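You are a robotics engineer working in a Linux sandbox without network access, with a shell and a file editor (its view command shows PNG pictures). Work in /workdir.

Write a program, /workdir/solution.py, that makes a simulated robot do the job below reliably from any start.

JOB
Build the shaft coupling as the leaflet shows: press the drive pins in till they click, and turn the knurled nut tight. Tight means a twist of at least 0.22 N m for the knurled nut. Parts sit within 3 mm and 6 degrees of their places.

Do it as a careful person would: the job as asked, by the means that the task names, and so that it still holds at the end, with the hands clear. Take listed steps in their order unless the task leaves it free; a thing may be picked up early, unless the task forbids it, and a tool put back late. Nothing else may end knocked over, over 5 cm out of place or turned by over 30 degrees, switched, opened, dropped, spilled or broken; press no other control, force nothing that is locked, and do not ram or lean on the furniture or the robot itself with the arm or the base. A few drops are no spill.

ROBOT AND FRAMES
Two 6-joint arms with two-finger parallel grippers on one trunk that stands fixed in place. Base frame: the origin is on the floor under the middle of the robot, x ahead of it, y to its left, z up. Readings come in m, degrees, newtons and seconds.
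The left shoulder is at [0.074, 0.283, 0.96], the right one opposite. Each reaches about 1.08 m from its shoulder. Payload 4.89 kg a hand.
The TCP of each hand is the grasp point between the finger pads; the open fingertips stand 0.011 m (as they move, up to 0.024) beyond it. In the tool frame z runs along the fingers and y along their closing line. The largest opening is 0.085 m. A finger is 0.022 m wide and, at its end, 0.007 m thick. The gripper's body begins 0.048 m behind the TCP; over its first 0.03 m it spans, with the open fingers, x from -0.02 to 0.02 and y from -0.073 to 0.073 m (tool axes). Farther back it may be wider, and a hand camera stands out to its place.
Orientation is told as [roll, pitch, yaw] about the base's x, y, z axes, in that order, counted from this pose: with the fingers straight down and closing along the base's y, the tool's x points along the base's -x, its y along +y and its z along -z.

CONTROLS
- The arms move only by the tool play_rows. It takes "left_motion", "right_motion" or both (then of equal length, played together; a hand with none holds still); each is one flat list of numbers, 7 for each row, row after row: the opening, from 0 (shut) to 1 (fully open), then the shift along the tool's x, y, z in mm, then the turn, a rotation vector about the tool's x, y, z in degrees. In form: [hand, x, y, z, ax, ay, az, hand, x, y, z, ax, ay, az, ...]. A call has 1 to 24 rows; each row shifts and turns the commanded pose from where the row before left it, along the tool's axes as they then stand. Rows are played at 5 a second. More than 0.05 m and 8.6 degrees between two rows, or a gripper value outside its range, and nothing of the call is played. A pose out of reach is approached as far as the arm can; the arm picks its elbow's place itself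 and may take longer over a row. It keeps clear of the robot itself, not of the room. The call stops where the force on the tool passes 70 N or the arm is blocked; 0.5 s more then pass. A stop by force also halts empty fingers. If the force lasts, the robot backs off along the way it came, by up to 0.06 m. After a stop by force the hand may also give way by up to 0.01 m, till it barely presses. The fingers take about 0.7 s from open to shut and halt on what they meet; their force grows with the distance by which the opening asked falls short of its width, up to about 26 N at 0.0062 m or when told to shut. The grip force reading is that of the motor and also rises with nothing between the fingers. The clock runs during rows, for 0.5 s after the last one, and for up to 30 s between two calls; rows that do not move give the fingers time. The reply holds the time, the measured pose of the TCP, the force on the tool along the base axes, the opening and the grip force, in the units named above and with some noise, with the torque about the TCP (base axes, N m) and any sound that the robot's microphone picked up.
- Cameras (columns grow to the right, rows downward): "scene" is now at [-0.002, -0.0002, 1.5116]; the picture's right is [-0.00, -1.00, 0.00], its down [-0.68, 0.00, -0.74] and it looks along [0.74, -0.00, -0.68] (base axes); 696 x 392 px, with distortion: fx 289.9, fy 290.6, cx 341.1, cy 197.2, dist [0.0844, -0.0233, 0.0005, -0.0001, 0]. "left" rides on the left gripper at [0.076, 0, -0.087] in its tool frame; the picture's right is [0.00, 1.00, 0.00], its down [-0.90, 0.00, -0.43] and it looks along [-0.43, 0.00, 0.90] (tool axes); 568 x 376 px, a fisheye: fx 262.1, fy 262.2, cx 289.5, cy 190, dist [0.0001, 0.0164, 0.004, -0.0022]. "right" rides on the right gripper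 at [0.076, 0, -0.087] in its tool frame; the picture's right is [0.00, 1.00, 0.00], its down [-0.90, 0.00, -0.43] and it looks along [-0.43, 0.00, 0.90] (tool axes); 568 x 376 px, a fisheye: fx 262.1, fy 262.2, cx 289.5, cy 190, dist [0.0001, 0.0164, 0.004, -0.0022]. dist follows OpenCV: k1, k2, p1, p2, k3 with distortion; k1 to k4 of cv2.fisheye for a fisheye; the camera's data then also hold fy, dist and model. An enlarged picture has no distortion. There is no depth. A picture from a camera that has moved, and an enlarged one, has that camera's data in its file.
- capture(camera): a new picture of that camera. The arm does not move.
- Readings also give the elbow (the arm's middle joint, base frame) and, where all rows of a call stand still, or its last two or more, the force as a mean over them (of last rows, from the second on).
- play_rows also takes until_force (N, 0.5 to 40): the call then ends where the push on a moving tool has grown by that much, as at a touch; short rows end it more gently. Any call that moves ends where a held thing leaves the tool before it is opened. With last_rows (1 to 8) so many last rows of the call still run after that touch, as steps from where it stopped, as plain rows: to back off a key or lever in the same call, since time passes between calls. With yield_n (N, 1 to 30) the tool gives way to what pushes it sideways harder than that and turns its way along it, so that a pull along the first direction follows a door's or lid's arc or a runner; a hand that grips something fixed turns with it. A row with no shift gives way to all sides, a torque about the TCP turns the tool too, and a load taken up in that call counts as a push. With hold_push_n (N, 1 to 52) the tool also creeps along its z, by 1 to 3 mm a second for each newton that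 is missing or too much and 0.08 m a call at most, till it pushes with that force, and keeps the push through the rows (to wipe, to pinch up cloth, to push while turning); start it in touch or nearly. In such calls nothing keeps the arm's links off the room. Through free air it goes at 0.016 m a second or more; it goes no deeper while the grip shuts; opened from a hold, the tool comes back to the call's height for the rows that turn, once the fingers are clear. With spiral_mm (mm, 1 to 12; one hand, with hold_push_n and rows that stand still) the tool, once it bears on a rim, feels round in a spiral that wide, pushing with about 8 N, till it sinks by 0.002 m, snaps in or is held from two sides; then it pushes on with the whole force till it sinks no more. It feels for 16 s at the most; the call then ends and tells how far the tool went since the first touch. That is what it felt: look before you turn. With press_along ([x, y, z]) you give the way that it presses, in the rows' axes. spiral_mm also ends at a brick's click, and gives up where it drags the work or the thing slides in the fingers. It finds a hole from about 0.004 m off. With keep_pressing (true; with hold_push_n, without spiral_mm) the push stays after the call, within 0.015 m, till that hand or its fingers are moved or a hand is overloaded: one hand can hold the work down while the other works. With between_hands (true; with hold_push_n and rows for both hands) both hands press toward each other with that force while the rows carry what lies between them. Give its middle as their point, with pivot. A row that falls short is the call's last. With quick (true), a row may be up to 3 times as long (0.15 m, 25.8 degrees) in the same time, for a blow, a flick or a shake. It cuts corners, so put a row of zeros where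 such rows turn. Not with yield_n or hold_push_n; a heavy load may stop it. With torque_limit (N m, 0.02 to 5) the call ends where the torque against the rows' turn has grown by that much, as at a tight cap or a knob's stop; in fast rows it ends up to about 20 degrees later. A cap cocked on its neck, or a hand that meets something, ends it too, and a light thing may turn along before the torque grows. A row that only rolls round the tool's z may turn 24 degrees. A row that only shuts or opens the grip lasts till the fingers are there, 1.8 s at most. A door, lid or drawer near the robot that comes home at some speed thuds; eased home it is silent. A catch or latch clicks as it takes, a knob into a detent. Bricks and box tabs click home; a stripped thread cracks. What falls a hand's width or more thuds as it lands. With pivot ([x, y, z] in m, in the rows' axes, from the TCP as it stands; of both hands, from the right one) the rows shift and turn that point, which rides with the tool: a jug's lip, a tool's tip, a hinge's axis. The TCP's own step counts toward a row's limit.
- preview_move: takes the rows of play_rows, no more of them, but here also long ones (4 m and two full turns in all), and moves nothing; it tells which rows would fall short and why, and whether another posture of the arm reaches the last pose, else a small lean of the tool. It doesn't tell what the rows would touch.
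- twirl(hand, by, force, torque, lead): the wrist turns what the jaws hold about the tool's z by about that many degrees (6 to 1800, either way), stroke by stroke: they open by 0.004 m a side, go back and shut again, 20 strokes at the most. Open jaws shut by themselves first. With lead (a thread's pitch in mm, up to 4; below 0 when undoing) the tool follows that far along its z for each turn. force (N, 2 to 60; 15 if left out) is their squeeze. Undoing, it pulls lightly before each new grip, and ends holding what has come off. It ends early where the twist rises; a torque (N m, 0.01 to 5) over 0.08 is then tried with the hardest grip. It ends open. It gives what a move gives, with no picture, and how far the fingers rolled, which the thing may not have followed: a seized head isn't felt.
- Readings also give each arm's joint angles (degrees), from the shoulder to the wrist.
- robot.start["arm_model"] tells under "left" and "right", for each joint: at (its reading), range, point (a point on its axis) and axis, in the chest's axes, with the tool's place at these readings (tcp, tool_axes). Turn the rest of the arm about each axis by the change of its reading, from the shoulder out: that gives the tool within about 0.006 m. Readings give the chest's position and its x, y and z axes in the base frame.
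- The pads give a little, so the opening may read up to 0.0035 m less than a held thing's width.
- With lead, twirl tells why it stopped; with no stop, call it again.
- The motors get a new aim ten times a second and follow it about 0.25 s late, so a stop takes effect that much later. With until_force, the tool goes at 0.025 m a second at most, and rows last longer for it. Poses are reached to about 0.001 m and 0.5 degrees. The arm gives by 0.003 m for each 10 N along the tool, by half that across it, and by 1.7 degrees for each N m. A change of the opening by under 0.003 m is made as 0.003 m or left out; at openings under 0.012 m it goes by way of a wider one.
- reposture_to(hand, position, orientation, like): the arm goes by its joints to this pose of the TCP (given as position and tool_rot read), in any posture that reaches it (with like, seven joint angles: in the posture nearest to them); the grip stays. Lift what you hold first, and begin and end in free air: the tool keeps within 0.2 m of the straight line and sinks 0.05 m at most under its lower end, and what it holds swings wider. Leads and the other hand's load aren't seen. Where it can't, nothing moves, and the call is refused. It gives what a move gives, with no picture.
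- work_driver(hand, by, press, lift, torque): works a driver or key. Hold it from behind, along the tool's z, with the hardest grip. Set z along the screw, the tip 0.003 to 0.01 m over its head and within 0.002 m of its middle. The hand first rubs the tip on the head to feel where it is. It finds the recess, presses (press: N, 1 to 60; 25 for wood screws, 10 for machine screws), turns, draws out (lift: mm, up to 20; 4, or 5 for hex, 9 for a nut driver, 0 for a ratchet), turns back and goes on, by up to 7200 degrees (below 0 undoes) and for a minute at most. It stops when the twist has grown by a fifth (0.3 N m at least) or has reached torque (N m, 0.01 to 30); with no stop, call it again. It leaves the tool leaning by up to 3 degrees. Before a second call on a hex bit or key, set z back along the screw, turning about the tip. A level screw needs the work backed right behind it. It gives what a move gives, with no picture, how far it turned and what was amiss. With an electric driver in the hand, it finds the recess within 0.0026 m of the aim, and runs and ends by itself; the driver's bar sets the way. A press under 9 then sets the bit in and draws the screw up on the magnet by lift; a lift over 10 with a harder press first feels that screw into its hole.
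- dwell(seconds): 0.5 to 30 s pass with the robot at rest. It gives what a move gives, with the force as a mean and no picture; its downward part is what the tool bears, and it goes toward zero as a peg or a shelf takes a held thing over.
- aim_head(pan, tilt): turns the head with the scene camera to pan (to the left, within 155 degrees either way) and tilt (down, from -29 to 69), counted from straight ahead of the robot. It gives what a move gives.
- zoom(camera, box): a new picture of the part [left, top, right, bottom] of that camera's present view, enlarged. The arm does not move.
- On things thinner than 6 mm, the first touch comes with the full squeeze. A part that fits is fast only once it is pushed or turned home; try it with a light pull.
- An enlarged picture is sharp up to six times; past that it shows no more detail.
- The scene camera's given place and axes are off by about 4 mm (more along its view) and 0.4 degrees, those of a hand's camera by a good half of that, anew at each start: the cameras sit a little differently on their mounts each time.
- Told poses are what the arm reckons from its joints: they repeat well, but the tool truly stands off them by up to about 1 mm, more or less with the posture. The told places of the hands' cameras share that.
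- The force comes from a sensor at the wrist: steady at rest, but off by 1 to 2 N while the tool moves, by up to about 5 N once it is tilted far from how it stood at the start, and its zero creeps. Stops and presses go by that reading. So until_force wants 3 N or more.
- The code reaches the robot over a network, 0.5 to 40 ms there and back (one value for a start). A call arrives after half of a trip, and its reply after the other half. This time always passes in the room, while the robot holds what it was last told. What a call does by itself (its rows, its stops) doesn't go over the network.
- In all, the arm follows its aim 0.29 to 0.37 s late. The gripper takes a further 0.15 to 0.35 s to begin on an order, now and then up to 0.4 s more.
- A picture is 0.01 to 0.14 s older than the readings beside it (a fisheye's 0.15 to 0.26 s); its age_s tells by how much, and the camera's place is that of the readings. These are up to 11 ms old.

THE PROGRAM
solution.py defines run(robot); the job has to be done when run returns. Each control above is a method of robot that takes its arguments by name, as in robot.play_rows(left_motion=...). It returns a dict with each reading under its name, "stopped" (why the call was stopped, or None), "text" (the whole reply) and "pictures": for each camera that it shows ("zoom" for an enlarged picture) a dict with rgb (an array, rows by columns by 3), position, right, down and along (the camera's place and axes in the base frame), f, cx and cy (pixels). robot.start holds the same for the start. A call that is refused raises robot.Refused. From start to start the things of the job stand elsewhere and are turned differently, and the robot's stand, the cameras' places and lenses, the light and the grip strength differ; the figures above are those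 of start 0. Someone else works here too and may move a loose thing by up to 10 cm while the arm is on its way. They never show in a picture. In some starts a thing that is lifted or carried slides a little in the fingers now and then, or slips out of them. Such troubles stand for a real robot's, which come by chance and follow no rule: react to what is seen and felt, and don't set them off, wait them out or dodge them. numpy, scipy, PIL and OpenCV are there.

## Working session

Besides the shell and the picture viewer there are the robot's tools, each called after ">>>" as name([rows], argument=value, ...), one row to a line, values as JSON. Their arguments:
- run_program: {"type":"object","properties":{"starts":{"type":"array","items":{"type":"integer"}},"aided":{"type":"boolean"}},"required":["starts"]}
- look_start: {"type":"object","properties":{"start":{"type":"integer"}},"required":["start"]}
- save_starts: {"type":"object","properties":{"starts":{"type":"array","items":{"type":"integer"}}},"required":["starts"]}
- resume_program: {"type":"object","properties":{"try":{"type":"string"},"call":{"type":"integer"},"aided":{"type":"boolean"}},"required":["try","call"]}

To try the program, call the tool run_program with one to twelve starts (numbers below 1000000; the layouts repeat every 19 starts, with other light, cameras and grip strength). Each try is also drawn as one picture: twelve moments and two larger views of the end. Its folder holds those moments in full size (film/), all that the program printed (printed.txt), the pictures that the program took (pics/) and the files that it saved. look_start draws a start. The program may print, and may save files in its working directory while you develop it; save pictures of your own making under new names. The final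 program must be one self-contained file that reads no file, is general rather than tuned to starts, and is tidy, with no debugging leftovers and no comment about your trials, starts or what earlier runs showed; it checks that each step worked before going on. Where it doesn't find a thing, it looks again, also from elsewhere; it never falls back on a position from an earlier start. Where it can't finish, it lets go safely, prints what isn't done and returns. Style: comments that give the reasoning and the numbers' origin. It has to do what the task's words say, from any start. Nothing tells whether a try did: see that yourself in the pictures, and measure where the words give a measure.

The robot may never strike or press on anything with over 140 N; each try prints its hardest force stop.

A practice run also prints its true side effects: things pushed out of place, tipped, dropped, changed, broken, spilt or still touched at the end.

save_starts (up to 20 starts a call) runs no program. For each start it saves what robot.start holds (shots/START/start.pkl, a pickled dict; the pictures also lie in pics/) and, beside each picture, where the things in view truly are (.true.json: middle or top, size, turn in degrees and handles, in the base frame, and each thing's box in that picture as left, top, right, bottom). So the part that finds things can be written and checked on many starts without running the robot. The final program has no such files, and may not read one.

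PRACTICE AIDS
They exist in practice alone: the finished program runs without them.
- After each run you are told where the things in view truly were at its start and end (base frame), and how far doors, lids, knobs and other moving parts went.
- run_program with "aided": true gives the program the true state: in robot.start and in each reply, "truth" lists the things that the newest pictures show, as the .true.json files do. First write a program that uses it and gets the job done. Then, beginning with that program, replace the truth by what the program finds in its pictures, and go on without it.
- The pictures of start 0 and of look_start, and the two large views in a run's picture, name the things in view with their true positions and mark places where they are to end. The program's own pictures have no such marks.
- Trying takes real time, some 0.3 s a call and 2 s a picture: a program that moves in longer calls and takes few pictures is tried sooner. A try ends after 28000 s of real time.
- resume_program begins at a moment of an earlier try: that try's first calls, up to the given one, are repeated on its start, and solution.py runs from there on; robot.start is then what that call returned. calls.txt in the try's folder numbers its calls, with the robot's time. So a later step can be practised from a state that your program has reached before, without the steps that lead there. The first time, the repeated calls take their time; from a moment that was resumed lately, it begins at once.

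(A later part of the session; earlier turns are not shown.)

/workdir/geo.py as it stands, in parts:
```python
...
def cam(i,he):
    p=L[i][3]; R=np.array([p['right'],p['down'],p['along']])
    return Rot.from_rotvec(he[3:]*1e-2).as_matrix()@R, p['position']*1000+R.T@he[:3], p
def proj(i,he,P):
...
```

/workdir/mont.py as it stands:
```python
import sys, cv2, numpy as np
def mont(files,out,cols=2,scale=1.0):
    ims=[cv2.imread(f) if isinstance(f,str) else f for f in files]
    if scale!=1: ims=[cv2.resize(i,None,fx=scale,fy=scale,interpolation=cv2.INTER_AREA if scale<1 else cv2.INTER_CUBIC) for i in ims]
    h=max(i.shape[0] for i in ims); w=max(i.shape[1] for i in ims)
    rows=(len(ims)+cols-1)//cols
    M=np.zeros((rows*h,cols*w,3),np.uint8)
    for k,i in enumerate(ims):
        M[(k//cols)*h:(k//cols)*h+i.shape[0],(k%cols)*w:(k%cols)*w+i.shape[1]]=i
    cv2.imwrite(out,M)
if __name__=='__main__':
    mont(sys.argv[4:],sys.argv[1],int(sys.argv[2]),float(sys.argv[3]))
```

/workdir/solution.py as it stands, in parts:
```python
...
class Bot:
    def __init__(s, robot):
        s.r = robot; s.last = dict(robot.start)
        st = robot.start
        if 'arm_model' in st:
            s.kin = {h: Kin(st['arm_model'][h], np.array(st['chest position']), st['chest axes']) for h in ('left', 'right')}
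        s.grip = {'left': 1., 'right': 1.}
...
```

>>> run_program(starts=[0], aided=true)

```text
start 0: the program ran to its end; ended at 65 s after 51 calls; force stops 0; side effects: none; picture: runs/008_start0/film.png
truly, at the start (base frame, m): rubber bush middle [0.708, 0.232, 0.751], turned -13.0 degrees; rubber bush middle [0.882, 0.471, 0.751], turned 100.0 degrees; rubber bush middle [0.793, 0.24, 0.751], turned -136.0 degrees; rubber bush middle [0.905, 0.402, 0.751], turned -100.0 degrees; rubber bush middle [0.684, 0.124, 0.751], turned -50.0 degrees; rubber bush middle [0.926, 0.176, 0.751], turned -110.0 degrees; spacer ring middle [0.695, -0.272, 0.745], turned 81.0 degrees; hub flange middle [0.827, -0.13, 0.758], turned 56.0 degrees; collared bush middle [0.912, -0.392, 0.759], turned 72.0 degrees; thick washer middle [0.823, -0.253, 0.744], turned -12.0 degrees; drive pin middle [0.748, 0.258, 0.76], turned 146.0 degrees; drive pin middle [1.0, 0.255, 0.76], turned 68.0 degrees; drive pin middle [0.982, -0.002, 0.76], turned -76.0 degrees; drive pin middle [0.782, 0.191, 0.76], turned -46.0 degrees; drive pin middle [0.976, 0.175, 0.76], turned 54.0 degrees; drive pin middle [0.675, 0.361, 0.76], turned -145.0 degrees
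truly, at the end (base frame, m): rubber bush middle [0.708, 0.232, 0.751], turned -13.0 degrees; rubber bush middle [0.882, 0.471, 0.751], turned 100.0 degrees; rubber bush middle [0.793, 0.24, 0.751], turned -136.0 degrees; rubber bush middle [0.905, 0.402, 0.751], turned -100.0 degrees; rubber bush middle [0.792, 0.072, 0.777], turned -76.0 degrees; rubber bush middle [0.926, 0.176, 0.751], turned -110.0 degrees; spacer ring middle [0.695, -0.272, 0.745], turned 81.0 degrees; hub flange middle [0.827, -0.13, 0.758], turned 56.0 degrees; collared bush middle [0.912, -0.392, 0.759], turned 72.0 degrees; thick washer middle [0.823, -0.253, 0.744], turned -12.0 degrees; drive pin middle [0.748, 0.258, 0.76], turned 146.0 degrees; drive pin middle [1.0, 0.255, 0.76], turned 68.0 degrees; drive pin middle [0.982, -0.002, 0.76], turned -76.0 degrees; drive pin middle [0.782, 0.191, 0.76], turned -46.0 degrees; drive pin middle [0.976, 0.175, 0.76], turned 54.0 degrees; drive pin middle [0.792, 0.072, 0.77], turned -175.0 degrees
down 19.9 [0.6749, 0.3604, 0.7844] [-0.4, 0.2, -0.1] 0.0387 0.0 None []
shut 21.1 [0.675, 0.3604, 0.7845] [-0.2, 0.5, -0.2] 0.0115 25.6 None []
dwell 22.1 [0.675, 0.3604, 0.7845] [-0.2, 0.3, 0.1] 0.0115 26.2 None []
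lift 23.2 [0.6753, 0.3606, 0.8788] [0.1, 0.4, -0.5] 0.0115 25.4 None []
hover 27.8 [0.7917, 0.0714, 0.8139] [-0.1, 0.1, -0.3] 0.0115 25.6 None []
[0.79194315 0.07178346 0.7946    ]
touch 31.0 [0.7919, 0.0717, 0.8033] [0.0, 0.4, 0.4] 0.0115 25.8 stopped in row 8 (left hand): the force on the tool changed by as much as was asked; the commanded pose now lies on the row's line, as far along as the tool got ["stopped in row 8 (left hand): the force on the tool changed by as much as was asked; the commanded pose now lies on the row's line, as far along as the tool got"]
dwell 32.0 [0.7919, 0.0717, 0.8036] [-0.2, 0.7, 0.1] 0.0115 25.7 None []
push8 33.6 [0.792, 0.0718, 0.8001] [-1.7, 0.7, 6.4] 0.0115 25.4 None []
push14 35.1 [0.7921, 0.0716, 0.7985] [-3.0, 1.5, 12.7] 0.0115 25.8 None []
push20 36.7 [0.7924, 0.0716, 0.7935] [-2.7, 2.4, 18.0] 0.0115 26.1 None ['heard: snap']
push26 38.3 [0.7928, 0.0715, 0.7909] [-5.4, 3.5, 25.5] 0.0115 25.9 None []
open 41.5 [0.7928, 0.0715, 0.7909] [0.1, 0.4, -0.2] 0.0295 0.1 None []
up 42.5 [0.7916, 0.0723, 0.8516] [0.3, 0.7, -0.5] 0.0295 0.0 None []
down 47.1 [0.6838, 0.1238, 0.7714] [-0.3, 0.3, 0.2] 0.0387 0.0 None []
shut 48.5 [0.6838, 0.1238, 0.7714] [0.4, 0.8, -0.2] 0.0183 26.0 None []
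dwell 49.5 [0.6838, 0.1238, 0.7714] [-0.1, 0.2, -0.1] 0.0183 25.3 None []
lift 50.7 [0.6837, 0.1241, 0.8792] [0.4, 0.3, -0.1] 0.0183 25.8 None []
hover 53.6 [0.7921, 0.0721, 0.8296] [0.0, 0.7, 0.4] 0.0183 25.7 None []
[0.79168334 0.07193346 0.7975    ]
touch 56.9 [0.7921, 0.0718, 0.8191] [0.4, 0.3, 0.8] 0.0183 25.6 stopped in row 9 (left hand): the force on the tool changed by as much as was asked; the commanded pose now lies on the row's line, as far along as the tool got ["stopped in row 9 (left hand): the force on the tool changed by as much as was asked; the commanded pose now lies on the row's line, as far along as the tool got"]
dwell 57.9 [0.7921, 0.0718, 0.8191] [-0.1, 0.1, 0.5] 0.0183 26.4 None []
push8 59.5 [0.7924, 0.072, 0.819] [-2.0, -0.3, 7.0] 0.0183 25.9 None []
open 62.1 [0.7925, 0.072, 0.8194] [-0.4, 0.1, 0.1] 0.0295 0.0 None []
up 63.0 [0.7908, 0.0723, 0.8487] [-0.1, 0.7, 0.2] 0.0295 0.0 None []
```

```bash
cd /workdir; python3 - <<'E'
import pickle
from mont import mont
L=pickle.load(open('runs/008_start0/geo.pkl','rb'))
ims=[l[3]['rgb'][:,:,::-1].copy() for l in L]
mont(ims[:3],'tmp/a.png',2,1); mont(ims[3:],'tmp/b.png',3,0.8)
E
```

```text
(no output)
```

View /workdir/tmp/a.png

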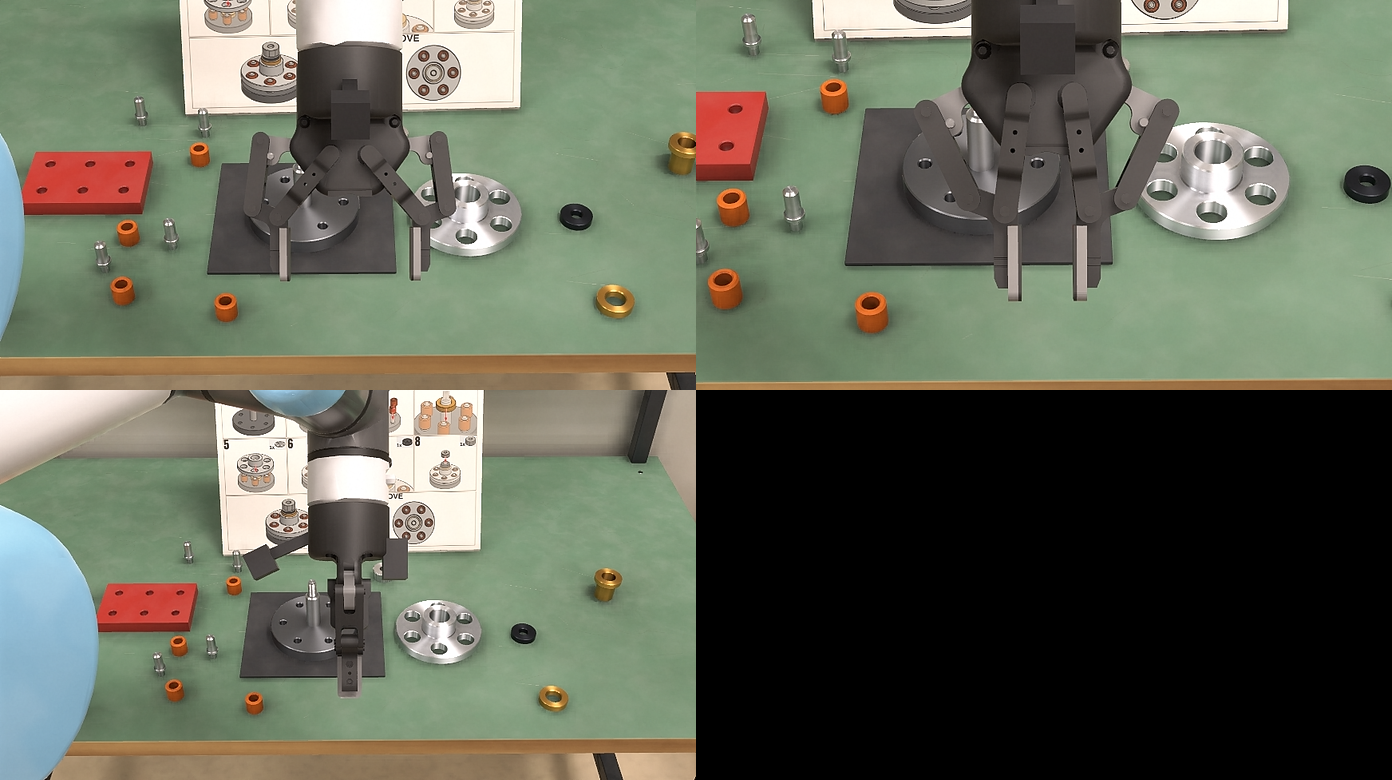

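View /workdir/tmp/b.png

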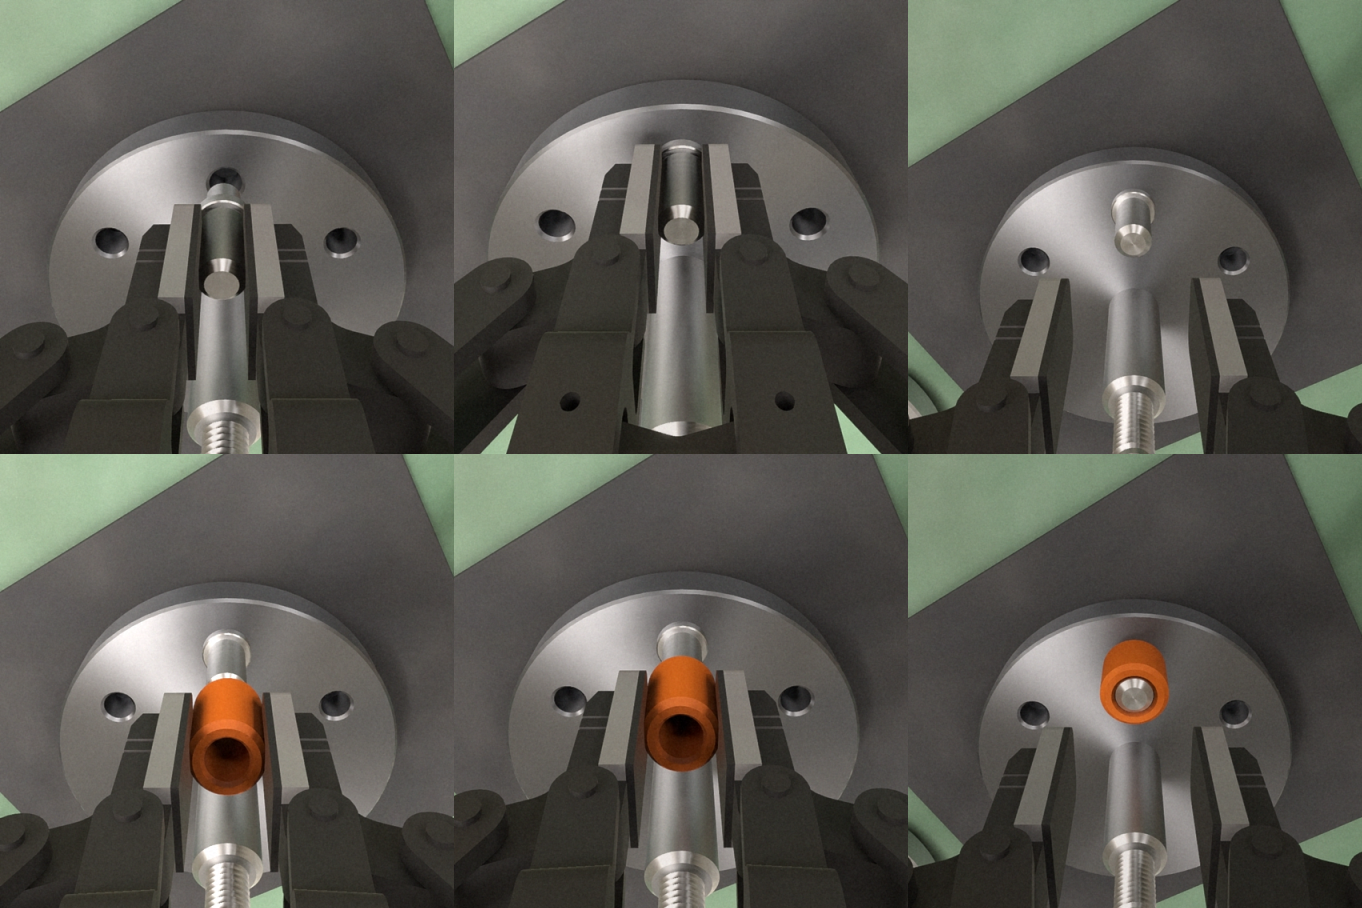

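```bash
cd /workdir; python3 - <<'E'
import pickle,cv2,numpy as np
from mont import mont
L=pickle.load(open('runs/008_start0/geo.pkl','rb'))
out=[]
for k,(ax,zr) in enumerate([(1,(-150,35)),(1,(-100,35)),(0,(-260,35))]):
    _,h,T,p,w=L[k]; res=[.35,.25,.42][k]; half=[90,70,115][k]
    a=np.arange(-half,half,res); z=np.arange(zr[0],zr[1],res); A,Z=np.meshgrid(a,z)
    Q=np.zeros(A.shape+(3,)); Q[...,ax]=A; Q[...,2]=Z
    if ax==1: Q[...,0]=11
    P=Q/1000@T[:3,:3].T+T[:3,3]-p['position']
    u=P@p['right']/(P@p['along'])*p['f']+p['cx']; v=P@p['down']/(P@p['along'])*p['f']+p['cy']
    im=cv2.remap(p['rgb'][:,:,::-1].copy(),u.astype('f'),v.astype('f'),cv2.INTER_CUBIC)
    im=(255*(im/255.)**.6).astype(np.uint8)
    for g in range(-260,120,20):
        x=int((g+half)/res); y=int((g-zr[0])/res)
        cv2.line(im,(x,0),(x,2000),(255,255,0),1); cv2.putText(im,str(g),(x,12),0,.35,(0,0,255))
        cv2.line(im,(0,y),(2000,y),(255,255,0),1); cv2.putText(im,str(g),(0,y),0,.35,(0,0,255))
    out.append(im); print(w)
mont(out,'tmp/a.png',3,1)
E
```

```text
0.0853
0.0257
0.026
```

View /workdir/tmp/a.png

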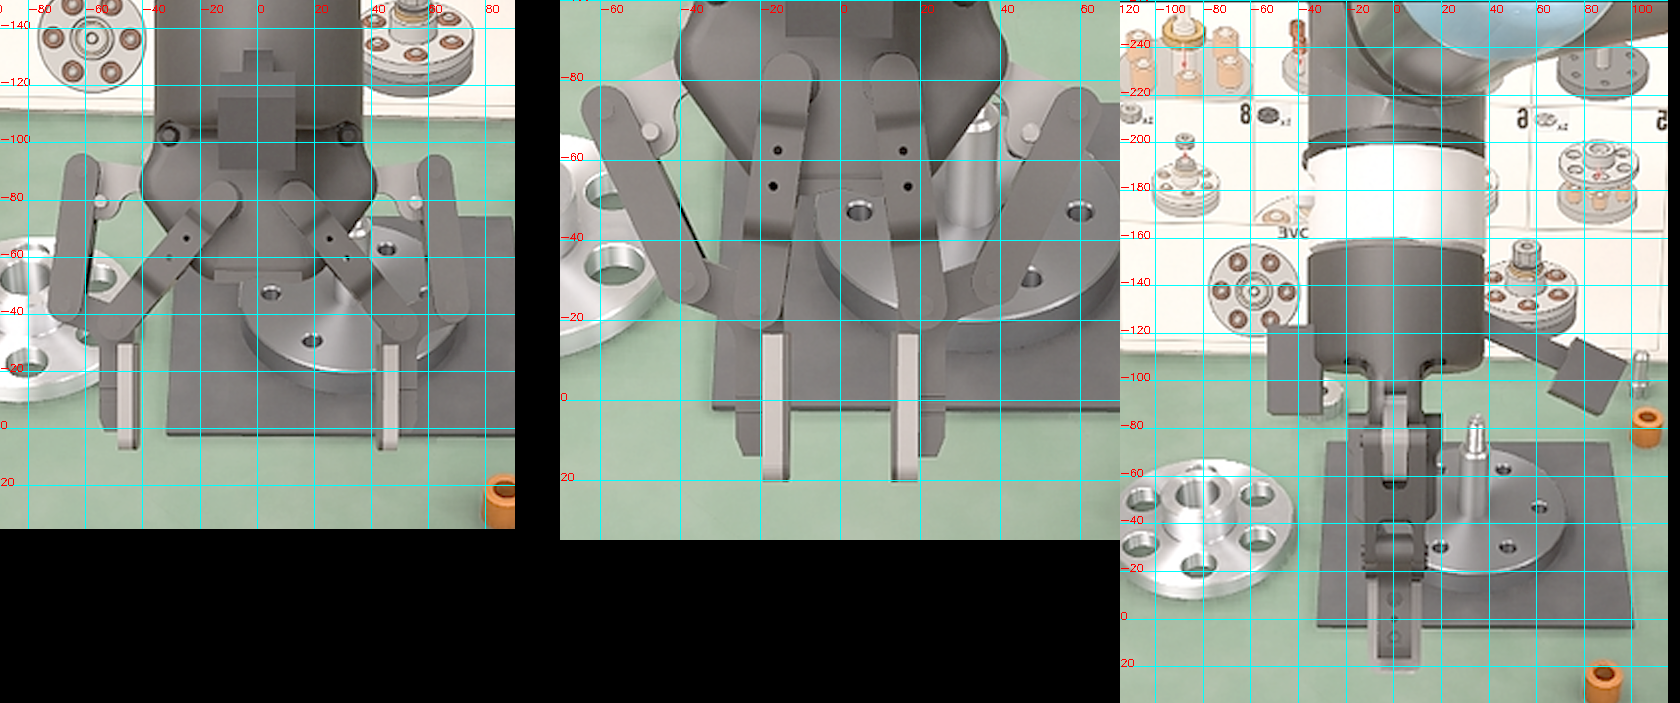

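```bash
mkdir -p /workdir/src; cd /workdir/src; cat > a_geometry.py <<'E'
import itertools

import cv2
import numpy as np
from scipy.optimize import least_squares
from scipy.spatial.transform import Rotation

MM = 1e-3
X, Y, Z = np.eye(3)
HANDS = ("left", "right")
FINGERS_DOWN = np.diag([-1.0, 1.0, -1.0])  # the tool's axes at roll = pitch = yaw = 0


class Unfinished(Exception):
    """The job cannot go on; the text says why."""


# ---------------------------------------------------------------- poses


def unit(v):
    return v / np.maximum(np.linalg.norm(v, axis=-1, keepdims=True), 1e-12)


def heading(degrees):
    return np.array([np.cos(np.radians(degrees)), np.sin(np.radians(degrees)), 0.0])


def azimuth(v):
    return np.degrees(np.arctan2(v[1], v[0]))


def wrap(degrees, period=360.0):
    return (degrees + period / 2) % period - period / 2


def rot(vector):
    """Rotation matrix of a rotation vector in degrees."""
    return cv2.Rodrigues(np.radians(np.asarray(vector, float)))[0]


def rotvec(R):
    return Rotation.from_matrix(R).as_rotvec(degrees=True)


def swing(a, b):
    """The shortest rotation from direction a to direction b."""
    axis = np.cross(a, b)
    return rot(unit(axis) * np.degrees(np.arctan2(np.linalg.norm(axis), a @ b)))


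def pose(p=(0, 0, 0), R=np.eye(3)):
    T = np.eye(4)
    T[:3, :3], T[:3, 3] = R, p
    return T


def inverse(T):
    return pose(-T[:3, :3].T @ T[:3, 3], T[:3, :3].T)


def apply(T, points):
    return points @ T[:3, :3].T + T[:3, 3]


def shifted(T, by):
    return pose(T[:3, 3] + by, T[:3, :3])


def turned(T, R, about):
    return pose(about + R @ (T[:3, 3] - about), R @ T[:3, :3])


def gap(a, b):
    """Level distance between two points."""
    return float(np.hypot(a[0] - b[0], a[1] - b[1]))


# ---------------------------------------------------------------- solids


class Box:
    def __init__(self, T, half):
        self.T, self.half = T, np.asarray(half, float)
        self.middle, self.radius = T[:3, 3], float(np.linalg.norm(self.half))

    @classmethod
    def between(cls, low, high):
        low, high = np.array(low) * MM, np.array(high) * MM
        return cls(pose((low + high) / 2), np.abs(high - low) / 2)

    def moved(self, T):
        return Box(T @ self.T, self.half)

    def distance(self, points):
        d = np.abs((points - self.middle) @ self.T[:3, :3]) - self.half
        return np.linalg.norm(np.maximum(d, 0), axis=-1) + np.minimum(d.max(-1), 0)

    def hides(self, points, eye):
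        start = (points - self.middle) @ self.T[:3, :3]
        way = (eye - points) @ self.T[:3, :3] + 1e-12
        a, b = (-self.half - start) / way, (self.half - start) / way
        enter, leave = np.minimum(a, b).max(1), np.maximum(a, b).min(1)
        return (enter < leave) & (leave > 0) & (enter < 1)

    def skin(self, spacing):
        grid = np.stack(np.meshgrid(*[np.linspace(-h, h, int(2 * h / spacing) + 2) for h in self.half]), -1)
        grid = grid.reshape(-1, 3)
        return apply(self.T, grid[(np.abs(grid) > self.half - 1e-9).any(1)])


def circle(radius, z, n, x=0.0, y=0.0):
    """Points on a level circle, and its tangents there."""
    a = np.linspace(0, 2 * np.pi, n, endpoint=False)
    return (np.c_[x + radius * np.cos(a), y + radius * np.sin(a), np.full(n, z)],
            np.c_[-np.sin(a), np.cos(a), np.zeros(n)])


HOLE_CIRCLE = 44 * MM  # radius on which the base's and the hub's six holes lie


class Shape:
    """A turned part. Each profile lists (height, radius) in mm from the foot up: the outside,
    the bore, and the mouths of the six holes."""

    def __init__(self, outer, bore=(), holes=()):
        self.outer, self.bore, self.holes = (np.reshape(p, (-1, 2)) * MM for p in (outer, bore, holes))
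        self.foot, self.top = self.outer[0, 0], self.outer[-1, 0]
        self.radius = self.outer[:, 1].max()
        self.walls = [(z0, z1, r0) for (z0, r0), (z1, r1) in zip(self.outer, self.outer[1:]) if r0 == r1]
        # For distances the part is a stack of drums that take in the chamfers at their ends.
        self.drums = [(max(self.foot, z0 - c0), min(self.top, z1 + c1), r) for z0, z1, r in self.walls
                      for c0, c1 in [(self._chamfer(z0, r, -1), self._chamfer(z1, r, 1))]]
        centres = [(0, 0, z, r) for z, r in np.vstack([self.outer, self.bore])]
        centres += [(*(HOLE_CIRCLE * heading(60 * k))[:2], z, r) for z, r in self.holes for k in range(6)]
        rings = [circle(r, z, int(np.clip(r / (0.18 * MM), 28, 100)), x, y) for x, y, z, r in centres]
        self.points, self.tangents = (np.vstack(part) for part in zip(*rings))
        self.skin = np.vstack([circle(r, z, int(8 + r / MM))[0] for z0, z1, r in self.drums
                               for z in np.linspace(z0, z1, int((z1 - z0) / (8 * MM)) + 2)])

    def _chamfer(self, z, r, way):
        k = int(np.flatnonzero((self.outer[:, 0] == z) & (self.outer[:, 1] == r))[0]) + way
        return abs(self.outer[k, 0] - z) if 0 <= k < len(self.outer) else 0.0

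    def contains(self, points):
        """Which points lie in the material, by more than a hair."""
        hair = 0.04 * MM
        r, z = np.hypot(points[..., 0], points[..., 1]), points[..., 2]
        heights = self.outer[:, 0] + 1e-9 * np.arange(len(self.outer))
        limit = np.minimum(*(np.interp(z + d, heights, self.outer[:, 1], 0, 0) for d in (-hair, hair)))
        inside = r < limit - hair
        if len(self.bore):
            inside &= r > np.interp(z, *self.bore.T) + hair
        if len(self.holes):
            a = np.radians(wrap(np.degrees(np.arctan2(points[..., 1], points[..., 0])), 60))
            inside &= np.hypot(r * np.cos(a) - HOLE_CIRCLE, r * np.sin(a)) > np.interp(z, *self.holes.T) + hair
        return inside

    def edges(self, eye):
        """Points and tangents of all circular edges, and of the walls' outlines as seen from eye."""
        points, tangents = [self.points], [self.tangents]
        for z0, z1, r in self.walls:
            if np.hypot(*eye[:2]) > r:
                # Seen nearly end on, a wall's outline is short in the picture and counts for little.
                z = np.linspace(z0, z1, 2 + int((z1 - z0) / MM * np.hypot(*unit(eye)[:2])))
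                for side in (-1, 1):
                    a = azimuth(eye) + side * np.degrees(np.arccos(r / np.hypot(*eye[:2])))
                    points.append(r * heading(a) + z[:, None] * Z)
                    tangents.append(np.tile(Z, (len(z), 1)))
        return np.vstack(points), np.vstack(tangents)


def ring(radius, height, chamfer, bore, lead):
    return Shape([(0, radius - chamfer), (chamfer, radius), (height - chamfer, radius), (height, radius - chamfer)],
                 [(0, bore + lead), (lead, bore), (height - lead, bore), (height, bore + lead)])


# The parts' profiles, measured in enlarged pictures of the hand cameras. The base's heights
# count from the face of its flange.
SHAPES = {
    "base": Shape([(-18, 61), (-17, 62), (-1, 62), (0, 61), (0, 10), (50, 10), (52, 8), (52, 6), (71.5, 6),
                   (72.5, 5), (75, 5)], holes=[(-0.8, 5.3), (0, 6.1)]),
    "drive pin": Shape([(0, 4), (1, 5), (12, 5), (12, 7.6), (12.4, 8), (15.6, 8), (16, 7.6), (16, 6), (38, 6),
                        (40, 4)]),
    "rubber bush": ring(11, 22, 1.5, 6.3, 1),
    "spacer ring": ring(19, 10, 0.6, 10.3, 1),
    "hub flange": Shape([(0, 61.4), (0.6, 62), (11.4, 62), (12, 61.4), (12, 25), (13, 24), (35, 24), (36, 23)],
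                        [(0, 15.8), (1.5, 14.3), (35.2, 14.3), (36, 15.1)], [(11.4, 11.5), (12, 12.1)]),
    "collared bush": Shape([(0, 13), (1, 14), (30, 14), (30, 19.4), (30.6, 20), (37.4, 20), (38, 19.4)],
                           [(0, 11.5), (1.2, 10.3), (37.4, 10.3), (38, 10.9)]),
    "thick washer": ring(18, 9, 0.6, 6.4, 1),
    "knurled nut": ring(16.7, 16, 1.1, 6.2, 0.6),
}


class Part:
    """A turned part at a pose whose z runs from its foot to its top."""

    def __init__(self, kind, T):
        self.kind, self.shape, self.T = kind, SHAPES[kind], T
        self.foot, self.axis = T[:3, 3], T[:3, 2]
        self.middle = self.foot + self.axis * (self.shape.foot + self.shape.top) / 2
        self.radius = float(np.hypot(self.shape.radius, (self.shape.top - self.shape.foot) / 2))

    def moved(self, T):
        return Part(self.kind, T @ self.T)

    def skin(self):
        return apply(self.T, self.shape.skin)

    def distance(self, points):
        local = (points - self.foot) @ self.T[:3, :3]
        r, z = np.hypot(local[..., 0], local[..., 1]), local[..., 2]
        best = np.inf
        for z0, z1, radius in self.shape.drums:
            a, b = r - radius, np.maximum(z0 - z, z - z1)
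            best = np.minimum(best, np.hypot(np.maximum(a, 0), np.maximum(b, 0)) + np.minimum(np.maximum(a, b), 0))
        return best

    def hides(self, points, eye):
        """Walks each line of sight through the part's bounding sphere, finely at first."""
        way = unit(eye - points)
        along = ((self.middle - points) * way).sum(1)
        reach2 = self.radius ** 2 - ((self.middle - points) ** 2).sum(1) + along ** 2
        reach = np.sqrt(np.maximum(reach2, 0))
        near = (reach2 > 0) & (along + reach > 0)
        t0, t1 = np.maximum(along - reach, 0)[near, None], (along + reach)[near, None]
        t = t0 + (t1 - t0) * np.linspace(0.03, 1, 36) ** 2
        walk = points[near, None] + way[near, None] * t[..., None]
        hidden = np.zeros(len(points), bool)
        hidden[near] = self.shape.contains((walk - self.foot) @ self.T[:3, :3]).any(1)
        return hidden


def clearance(points, things, most=0.05):
    """The least distance from the points to any of the things, up to most."""
    low, high = points.min(0), points.max(0)
    for thing in things:
        if np.linalg.norm(thing.middle - np.clip(thing.middle, low, high)) < thing.radius + most:
            most = min(most, float(thing.distance(points).min()))
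    return most


# ---------------------------------------------------------------- the hand


def tip_reach(opening):
    """How far the fingertips stand beyond the TCP: they swing on links of 57.5 mm, which gives
    the 11 mm (open) to 24 mm that the manual names."""
    return np.sqrt(0.0575 ** 2 - (opening / 2 - 0.0057) ** 2) - 0.033


def hand_boxes(opening):
    """The gripper in its tool frame (mm; from the manual, and from side views of the hand)."""
    w, tip = opening / 2 / MM, tip_reach(opening) / MM

    def link(y0, z0, y1, z1, half_width):
        R = rot(X * -np.degrees(np.arctan2(y1 - y0, z1 - z0)))
        return Box(pose(np.array([0, y0 + y1, z0 + z1]) / 2 * MM, R),
                   np.array([half_width, 6, np.hypot(y1 - y0, z1 - z0) / 2]) * MM)

    finger = [Box.between((-11, w, tip - 37.5), (11, w + 7, tip)),  # pad
              Box.between((-7.5, w + 7, tip - 40), (7.5, w + 13.5, tip - 6)),  # its backing
              Box.between((-13.5, w + 1, tip - 57), (13.5, w + 31, tip - 39)),  # knuckle
              link(13, -82, w + 6, tip - 52, 19.5), link(61, -84, w + 25, tip - 51, 13.5)]
    body = [Box.between((-18, -25, -70), (18, 25, -48)), Box.between((-18, -62, -100), (18, 62, -66)),
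            Box.between((-52, -16, -120), (-30, 16, -82)),  # plug housing
            Box(pose(np.array([82, 0, -98]) * MM, rot(Y * -25.5)), np.array([13, 13, 13]) * MM),  # camera
            Box.between((35, -6, -120), (72, 6, -98))]  # its bracket
    return finger + [box.moved(pose(R=rot(Z * 180))) for box in finger] + body


class HandModel:
    """Point clouds of the gripper's surface, kept by opening to the millimetre."""

    clouds = {}

    @classmethod
    def points(cls, opening):
        key = round(opening / MM)
        if key not in cls.clouds:
            boxes = hand_boxes(key * MM)
            fine = [box.skin(6 * MM) for k, box in enumerate(boxes) if k in (0, 1, 5, 6)]
            coarse = [box.skin(13 * MM) for k, box in enumerate(boxes) if k not in (0, 1, 5, 6)]
            barrel = [circle(38 * MM, z * MM, 16)[0] for z in range(-98, -243, -16)]
            cls.clouds[key] = np.vstack(fine), np.vstack(coarse + barrel)
        return cls.clouds[key]


class Kinematics:
    """Closed-form joints of one arm, in the posture in which the arms stand: elbow up, wrist
    behind the hand. The lengths come from the robot's own arm model."""

    def __init__(self, start, hand):
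        model = start["arm_model"][hand]
        point, axis = np.array(model["point"]), np.array(model["axis"])
        self.root = point[0] + start["chest position"]
        self.side = -np.sign(axis[0][2])  # the two arms mirror each other
        self.limits = np.array(model["range"])[[0, 1, 3, 4, 5, 6]]
        across = axis[1]
        self.upper = np.linalg.norm(np.cross(point[3] - point[1], across))
        self.fore = np.linalg.norm(np.cross(point[4] - point[3], across))
        self.offset = (point[5] - point[0]) @ across
        self.elbow_offset = (point[4] - point[0]) @ across
        self.wrist = abs((point[6] - point[5]) @ axis[5])
        self.hand = abs((np.array(model["tcp"]) - point[5]) @ axis[6])

    def solve(self, T, margin=1.0):
        """(joint angles, centres of the wrist's and forearm's housings), or None. With margin 1
        the elbow stays bent by 16 degrees and every joint 8 degrees off its stops."""
        z = T[:3, 2]
        wrist = T[:3, 3] - self.hand * z
        d = wrist - self.root
        if np.hypot(d[0], d[1]) < 0.25:
            return None
        plane = azimuth(d) - np.degrees(np.arcsin(self.offset / np.hypot(d[0], d[1])))
        out, across = heading(plane), heading(plane + 90)
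        if abs(z @ across) > 0.9:  # too near the wrist's singular posture
            return None
        link = unit(np.cross(z, across))
        r, h = (d - self.wrist * link) @ out, (d - self.wrist * link)[2]
        cos_elbow = (r * r + h * h - self.upper ** 2 - self.fore ** 2) / (2 * self.upper * self.fore)
        if cos_elbow > np.cos(np.radians(16 * margin)):
            return None
        elbow = np.arccos(max(cos_elbow, -1))
        shoulder = np.arctan2(r, h) - np.arctan2(self.fore * np.sin(elbow), self.upper + self.fore * cos_elbow)
        q = np.degrees([-self.side * np.radians(plane), shoulder, elbow,
                        shoulder + elbow + np.arctan2(link[2], link @ out),
                        np.pi / 2 + self.side * np.arcsin(z @ across),
                        self.side * np.arctan2(np.cross(link, T[:3, 0]) @ z, -link @ T[:3, 0])])
        if (q < self.limits[:, 0] + 8 * margin).any() or (q > self.limits[:, 1] - 8 * margin).any():
            return None
        first = wrist - self.wrist * link
        beside = first + (self.elbow_offset - self.offset) * across
        bend = self.root + self.elbow_offset * across + self.upper * (np.sin(shoulder) * out + np.cos(shoulder) * Z)
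        return q, np.vstack([wrist, first, (first + beside) / 2, np.linspace(beside, bend, 5)])
E
cat > b_vision.py <<'E'


# ---------------------------------------------------------------- pictures


def sample(image, pixels):
    """Bilinear look-up of an image at pixels (..., 2)."""
    flat = np.ascontiguousarray(pixels.reshape(-1, pixels.shape[-2], 2), np.float32)
    return cv2.remap(image, flat, None, cv2.INTER_LINEAR).reshape(pixels.shape[:-1] + image.shape[2:])


class View:
    """An enlarged (hence undistorted) picture, with its camera and its edge maps."""

    def __init__(self, picture, mount=np.eye(4), hiders=()):
        self.rgb = np.asarray(picture["rgb"], np.float32)
        self.f, self.centre = picture["f"], np.array([picture["cx"], picture["cy"]])
        axes = np.array([picture["right"], picture["down"], picture["along"]]).T
        self.told = pose(picture["position"], Rotation.from_matrix(axes).as_matrix())
        self.set_mount(mount)
        self.hiders = list(hiders)
        smooth = cv2.GaussianBlur(self.rgb, (0, 0), 1.0)
        gx, gy = cv2.Sobel(smooth, -1, 1, 0) / 8, cv2.Sobel(smooth, -1, 0, 1) / 8
        xx, xy, yy = (gx * gx).sum(2), (gx * gy).sum(2), (gy * gy).sum(2)
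        self.tensor = np.dstack([xx, xy, yy])
        # Most of a picture is plain, so the median gradient is its grain. Edges well above that
        # count alike, whatever their contrast: (cos, sin) of twice their normal's angle.
        self.grain = 4 * float(np.median(xx + yy)) + 1.5
        self.lines = np.dstack([xx - yy, 2 * xy]) / (xx + yy + self.grain)[..., None]
        self.soft_lines = cv2.GaussianBlur(self.lines, (0, 0), 1.0)

    def set_mount(self, mount):
        """mount: the camera's true pose within its told one."""
        self.T = self.told @ mount
        self.eye = self.T[:3, 3]

    def project(self, points):
        local = (points - self.eye) @ self.T[:3, :3]
        return local[..., :2] / np.maximum(local[..., 2:], 1e-3) * self.f + self.centre

    def on_plane(self, pixels, height):
        way = (np.asarray(pixels, float) - self.centre) / self.f @ self.T[:3, :2].T + self.T[:3, 2]
        return self.eye + way * (height - self.eye[2]) / np.minimum(way[..., 2:], -1e-3)

    def pixel_size(self, point):
        return float((point - self.eye) @ self.T[:3, 2]) / self.f

    def shows(self, points, hiders=(), border=4):
        pixels = self.project(points)
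        seen = ((pixels > border) & (pixels < np.array(self.rgb.shape[1::-1]) - 1 - border)).all(1)
        for thing in [*self.hiders, *hiders]:
            seen[seen] = ~thing.hides(points[seen], self.eye)
        return seen

    def outline(self, parts, hiders=(), stride=1):
        """The visible edge points of the parts, and the edges' normals in the picture."""
        edges = []
        for part in parts:
            points, tangents = part.shape.edges(apply(inverse(part.T), self.eye))
            edges.append((apply(part.T, points), tangents @ part.T[:3, :3].T))
        points, tangents = (np.vstack(e)[::stride] for e in zip(*edges))
        seen = self.shows(points, [*hiders, *parts])
        points, tangents = points[seen], tangents[seen]
        along = unit(self.project(points + 0.01 * MM * tangents) - self.project(points))
        return points, np.c_[-along[:, 1], along[:, 0]]

    def agreement(self, pixels, normals, lines):
        """Mean agreement, -1 to 1, of the picture's edges with the expected ones."""
        doubled = np.c_[normals[:, 0] ** 2 - normals[:, 1] ** 2, 2 * normals[:, 0] * normals[:, 1]]
        return (sample(lines, pixels) * doubled.astype(np.float32)).sum(-1).mean(-1)

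    def score(self, parts, hiders=()):
        points, normals = self.outline(parts, hiders)
        return float(self.agreement(self.project(points), normals, self.lines)) if len(points) > 20 else 0.0

    def search(self, parts, span, hiders=(), ways=(X, Y), step=2.0):
        """The shift along two ways, within span, that best lays the parts' edges on the picture's."""
        points, normals = self.outline(parts, hiders, stride=1 + sum(len(p.shape.points) for p in parts) // 400)
        if len(points) < 15:
            return -1.0, np.zeros(3)
        pixels, grids = self.project(points), []
        rates = [(self.project(points + way * MM) - pixels) / MM for way in ways]
        for rate in rates:
            n = int(span * np.linalg.norm(rate, axis=1).mean() / step) + 1
            grids.append(np.linspace(-span, span, 2 * min(n, 45) + 1))
        shifts = np.stack(np.meshgrid(*grids), -1).reshape(-1, 2)
        moved = pixels.astype(np.float32) + np.tensordot(shifts.astype(np.float32), np.float32(rates), 1)
        scores = self.agreement(moved, normals, self.soft_lines)
        return float(scores.max()), shifts[scores.argmax()] @ np.array(ways)

    def match(self, points, normals, reach):
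        """For each edge point the nearest strong edge along its normal: (found, pixels)."""
        steps = np.arange(-reach, reach + 0.1, 0.5)
        pixels = self.project(points)
        xx, xy, yy = np.moveaxis(sample(self.tensor, pixels[:, None] + normals[:, None] * steps[:, None]), -1, 0)
        nx, ny = normals[:, :1], normals[:, 1:]
        power = xx * nx * nx + 2 * xy * nx * ny + yy * ny * ny
        strength = np.sqrt(np.maximum(power, 0))
        a, b, c = strength[:, :-2], strength[:, 1:-1], strength[:, 2:]
        peak = (b > a) & (b >= c) & (power > np.maximum(self.grain, 0.7 * (xx + yy)))[:, 1:-1]
        k = np.argmax(peak * np.sqrt(b) * np.exp(-(steps[1:-1] / reach) ** 2), 1)
        a, b, c, found = (v[np.arange(len(k)), k] for v in (a, b, c, peak))
        offset = steps[k + 1] + 0.25 * (a - c) / np.minimum(a - 2 * b + c, -1e-6)
        return found, pixels + normals * offset[:, None]

    def refine(self, parts, slack, hiders=(), frame=np.eye(3), about=None):
        """The rigid motion that fits the parts' edges to the picture. slack: how far the parts may
        be off along (mm) and about (degrees) the frame's axes; 0 locks that freedom."""
        slack, total = np.asarray(slack, float), np.eye(4)
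        free = np.flatnonzero(slack)
        about = parts[0].middle if about is None else about

        def motion(x):
            full = np.zeros(6)
            full[free] = x
            return shifted(turned(np.eye(4), rot(frame @ full[3:]), about), frame @ full[:3] * MM)

        x = np.zeros(len(free))
        for reach in (4, 3, 2, 2):
            points, normals = self.outline([part.moved(total) for part in parts], hiders)
            if len(points) < 20:
                break
            found, pixels = self.match(points, normals, reach)
            rest, pixels, normals = apply(inverse(total), points[found]), pixels[found], normals[found]
            x = robust_fit(lambda v: ((self.project(apply(motion(v), rest)) - pixels) * normals).sum(1),
                           x, slack[free], reach / 4)
            total = motion(x)
        return total


def robust_fit(errors, x, slack, spread):
    """Gauss-Newton with Cauchy weights on errors(x), in pixels; slack holds x near 0. Neighbouring
    edge points err together, so they are weighed as if good to 2 pixels each."""
    for _ in range(6):
        e = errors(x)
        J = np.transpose([(errors(x + 0.01 * d) - e) / 0.01 for d in np.eye(len(x))])
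        weight = 0.25 / (1 + (e / spread) ** 2)
        x = x - np.linalg.solve(J.T @ (J * weight[:, None]) + np.diag(slack ** -2.0),
                                J.T @ (weight * e) + x / slack ** 2)
    return x
E
cat > c_robot.py <<'E'


# ---------------------------------------------------------------- the robot

FULL_OPENING = 0.085
# A hand's camera in its tool frame, from the manual: columns are right, down and along.
HAND_CAMERA = pose([0.076, 0, -0.087], np.array([[0, -0.9026, -0.4305], [1, 0, 0], [0, -0.4305, 0.9026]]))


def picture_box(camera, T, points):
    """The box round the points in a camera's own, distorted picture; T is the camera's pose."""
    local = (points - T[:3, 3]) @ T[:3, :3]
    off = np.arctan2(np.hypot(local[:, 0], local[:, 1]), local[:, 2])
    k = camera["dist"]
    if camera["model"] == "fisheye":
        r = off * (1 + sum(k[i] * off ** (2 * i + 2) for i in range(4)))
    else:
        r = np.tan(np.minimum(off, 1.0))
        r = r * (1 + k[0] * r ** 2 + k[1] * r ** 4)
    pixels = unit(local[:, :2]) * r[:, None] * camera["f"] + [camera["cx"], camera["cy"]]
    size = np.array(camera["rgb"].shape[1::-1])
    low = np.clip(pixels.min(0) - 1, 0, size - 24)
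    high = np.clip(pixels.max(0) + 1, low + 24, size)
    return [int(v) for v in (*low, *high)]


def tilt_and_spin(R):
    """A tool orientation as (rotation vector that tilts it off the plumb, yaw before that)."""
    tilt = swing(-Z, R[:, 2])
    return rotvec(tilt), azimuth(-(tilt.T @ R)[:, 0])


def tool_axes(tilt, spin):
    return rot(tilt) @ rot(Z * spin) @ FINGERS_DOWN


class Arm:
    """One arm: its readings, its rows and its camera."""

    def __init__(self, cell, hand):
        self.cell, self.hand = cell, hand
        self.kinematics = Kinematics(cell.robot.start, hand)
        self.lens = cell.robot.start["pictures"][hand]
        self.mount = np.eye(4)
        self.asked = self.opening  # the opening last ordered
        self.held = None  # the part in the fingers, in the tool frame

    @property
    def T(self):
        turn = Rotation.from_euler("xyz", self.cell.reading[self.hand + "_tool_rot"], degrees=True)
        return pose(self.cell.reading[self.hand + "_position"], turn.as_matrix() @ FINGERS_DOWN)

    @property
    def opening(self):
        return self.cell.reading[self.hand + "_gripper_width"]

    @property
    def force(self):
        return np.array(self.cell.reading[self.hand + "_force"])

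    def play(self, rows, **options):
        """Plays rows of (shift, turn), 24 to a call; returns why it stopped, if it did."""
        grip = float(np.clip(self.asked / FULL_OPENING, 0, 1))
        for k in range(0, len(rows), 24):
            flat = [float(v) for row in rows[k:k + 24] for v in (grip, *row)]
            stopped = self.cell.call("play_rows", **{self.hand + "_motion": flat}, **options)["stopped"]
            if stopped:
                return stopped
        return None

    def move(self, *goals, step=0.04, rest=2, **options):
        """Goes straight from pose to pose, then rests so that readings and pictures are settled."""
        T, rows = self.T, []
        for goal in goals:
            turn, shift, R = rotvec(T[:3, :3].T @ goal[:3, :3]), goal[:3, 3] - T[:3, 3], T[:3, :3]
            n = int(max(np.linalg.norm(shift) / step, np.linalg.norm(turn) / 8.0)) + 1
            for _ in range(n):
                rows.append((*(shift @ R / n / MM), *(turn / n)))
                R = R @ rot(turn / n)
            T = goal
        return self.play(rows + [np.zeros(6)] * rest, **options)

    def settle(self, goal, within=0.4 * MM):
        """The joints stick a little, so a pose is corrected once or twice by what it reads."""
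        for _ in range(3):
            miss = inverse(self.T) @ goal
            if np.linalg.norm(miss[:3, 3]) < within and np.linalg.norm(rotvec(miss[:3, :3])) < 0.4:
                break
            self.move(goal, step=0.01)

    def grip(self, opening, rest=0):
        self.asked = opening
        self.play([np.zeros(6)])
        if rest:
            self.play([np.zeros(6)] * rest)

    def look(self, points):
        """An enlarged picture from the hand's camera that takes in the points."""
        T = self.T
        box = picture_box(self.lens, T @ HAND_CAMERA, points)
        picture = self.cell.call("zoom", camera=self.hand, box=box)["pictures"]["zoom"]
        boxes = [Box(T @ box.T, box.half + 0.6 * MM) for box in hand_boxes(self.opening)]
        view = View(picture, self.mount, boxes[:12])
        view.tool = T
        return view

    def way_to(self, goal):
        """Poses from here to the goal. The tool spins the way round that its last joint allows."""
        ends = []
        for T in (self.T, goal):
            tilt, spin = tilt_and_spin(T[:3, :3])
            solved = self.kinematics.solve(T, margin=0)
            q = solved[0] if solved else np.array(self.cell.reading[self.hand + "_joint angles"])[[0, -1]]
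            roughly = self.kinematics.side * (q[-1] - q[0])
            ends.append(np.r_[T[:3, 3], tilt, roughly + wrap(spin - roughly)])
        change = ends[1] - ends[0]
        n = int(max(np.linalg.norm(change[:3]) / 0.038, np.linalg.norm(change[3:]) / 7.0)) + 1
        return [pose(v[:3], tool_axes(v[3:6], v[6])) for v in np.linspace(*ends, n + 1)[1:]]
E
cat > /workdir/build.sh <<'E'
#!/bin/bash
# usage: build.sh extra.py ...   (concatenates the sources and any extra files into solution.py)
cd /workdir; cat src/[a-z]_*.py "$@" > solution.py; python3 -m py_compile solution.py
E
chmod +x /workdir/build.sh; cd /workdir; mkdir -p dev; cat > dev/collect.py <<'E'

import pickle
class Cell0:
    def __init__(s,robot):
        s.robot=robot; s.reading=dict(robot.start); s.arms={h:Arm(s,h) for h in HANDS}
    def call(s,name,**kw):
        r=getattr(s.robot,name)(**kw); s.reading.update(r); return r
def run(robot):
    c=Cell0(robot); D={'start':robot.start,'tiles':[],'hand':[]}
    for h,a in c.arms.items():
        q=a.kinematics.solve(a.T)[0]; err=np.abs(q-np.array(c.reading[h+'_joint angles'])[[0,1,3,4,5,6]]).max()
        if err>1: print('IK',err)
        a.move(*a.way_to(pose([0.42,0.56*a.kinematics.side,1.0],FINGERS_DOWN)))
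    c.call('aim_head',pan=0,tilt=43)
    cam=c.call('capture',camera='scene')['pictures']['scene']; D['scene']=cam
    T=pose(cam['position'],np.array([cam['right'],cam['down'],cam['along']]).T)
    def tile(x0,x1,y0,y1,z=.79):
        P=np.array(list(itertools.product((x0,x1),(y0,y1),(.74,z))))
        D['tiles'].append(c.call('zoom',camera='scene',box=picture_box(cam,T,P))['pictures']['zoom'])
    tile(.55,1.15,-.5,.5,1.1)
    for x0,x1 in((.55,.83),(.80,1.15)):
        for y0,y1 in((-.62,-.18),(-.22,.22),(.18,.62)): tile(x0,x1,y0,y1)
    a=c.arms['left']
    for p in ([.70,.3,.98],[.72,.05,.98]):
        a.move(*a.way_to(pose(p,FINGERS_DOWN)))
        P=np.array(list(itertools.product((p[0]-.13,p[0]+.17),(p[1]-.16,p[1]+.16),(.74,.78))))
        box=picture_box(a.lens,a.T@HAND_CAMERA,P)
        D['hand'].append((c.call('zoom',camera='left',box=box)['pictures']['zoom'],a.T,a.opening))
    D['truth']=c.reading.get('truth')
    pickle.dump(D,open('survey.pkl','wb'))
E
./build.sh dev/collect.py
```

```text
(no output)
```

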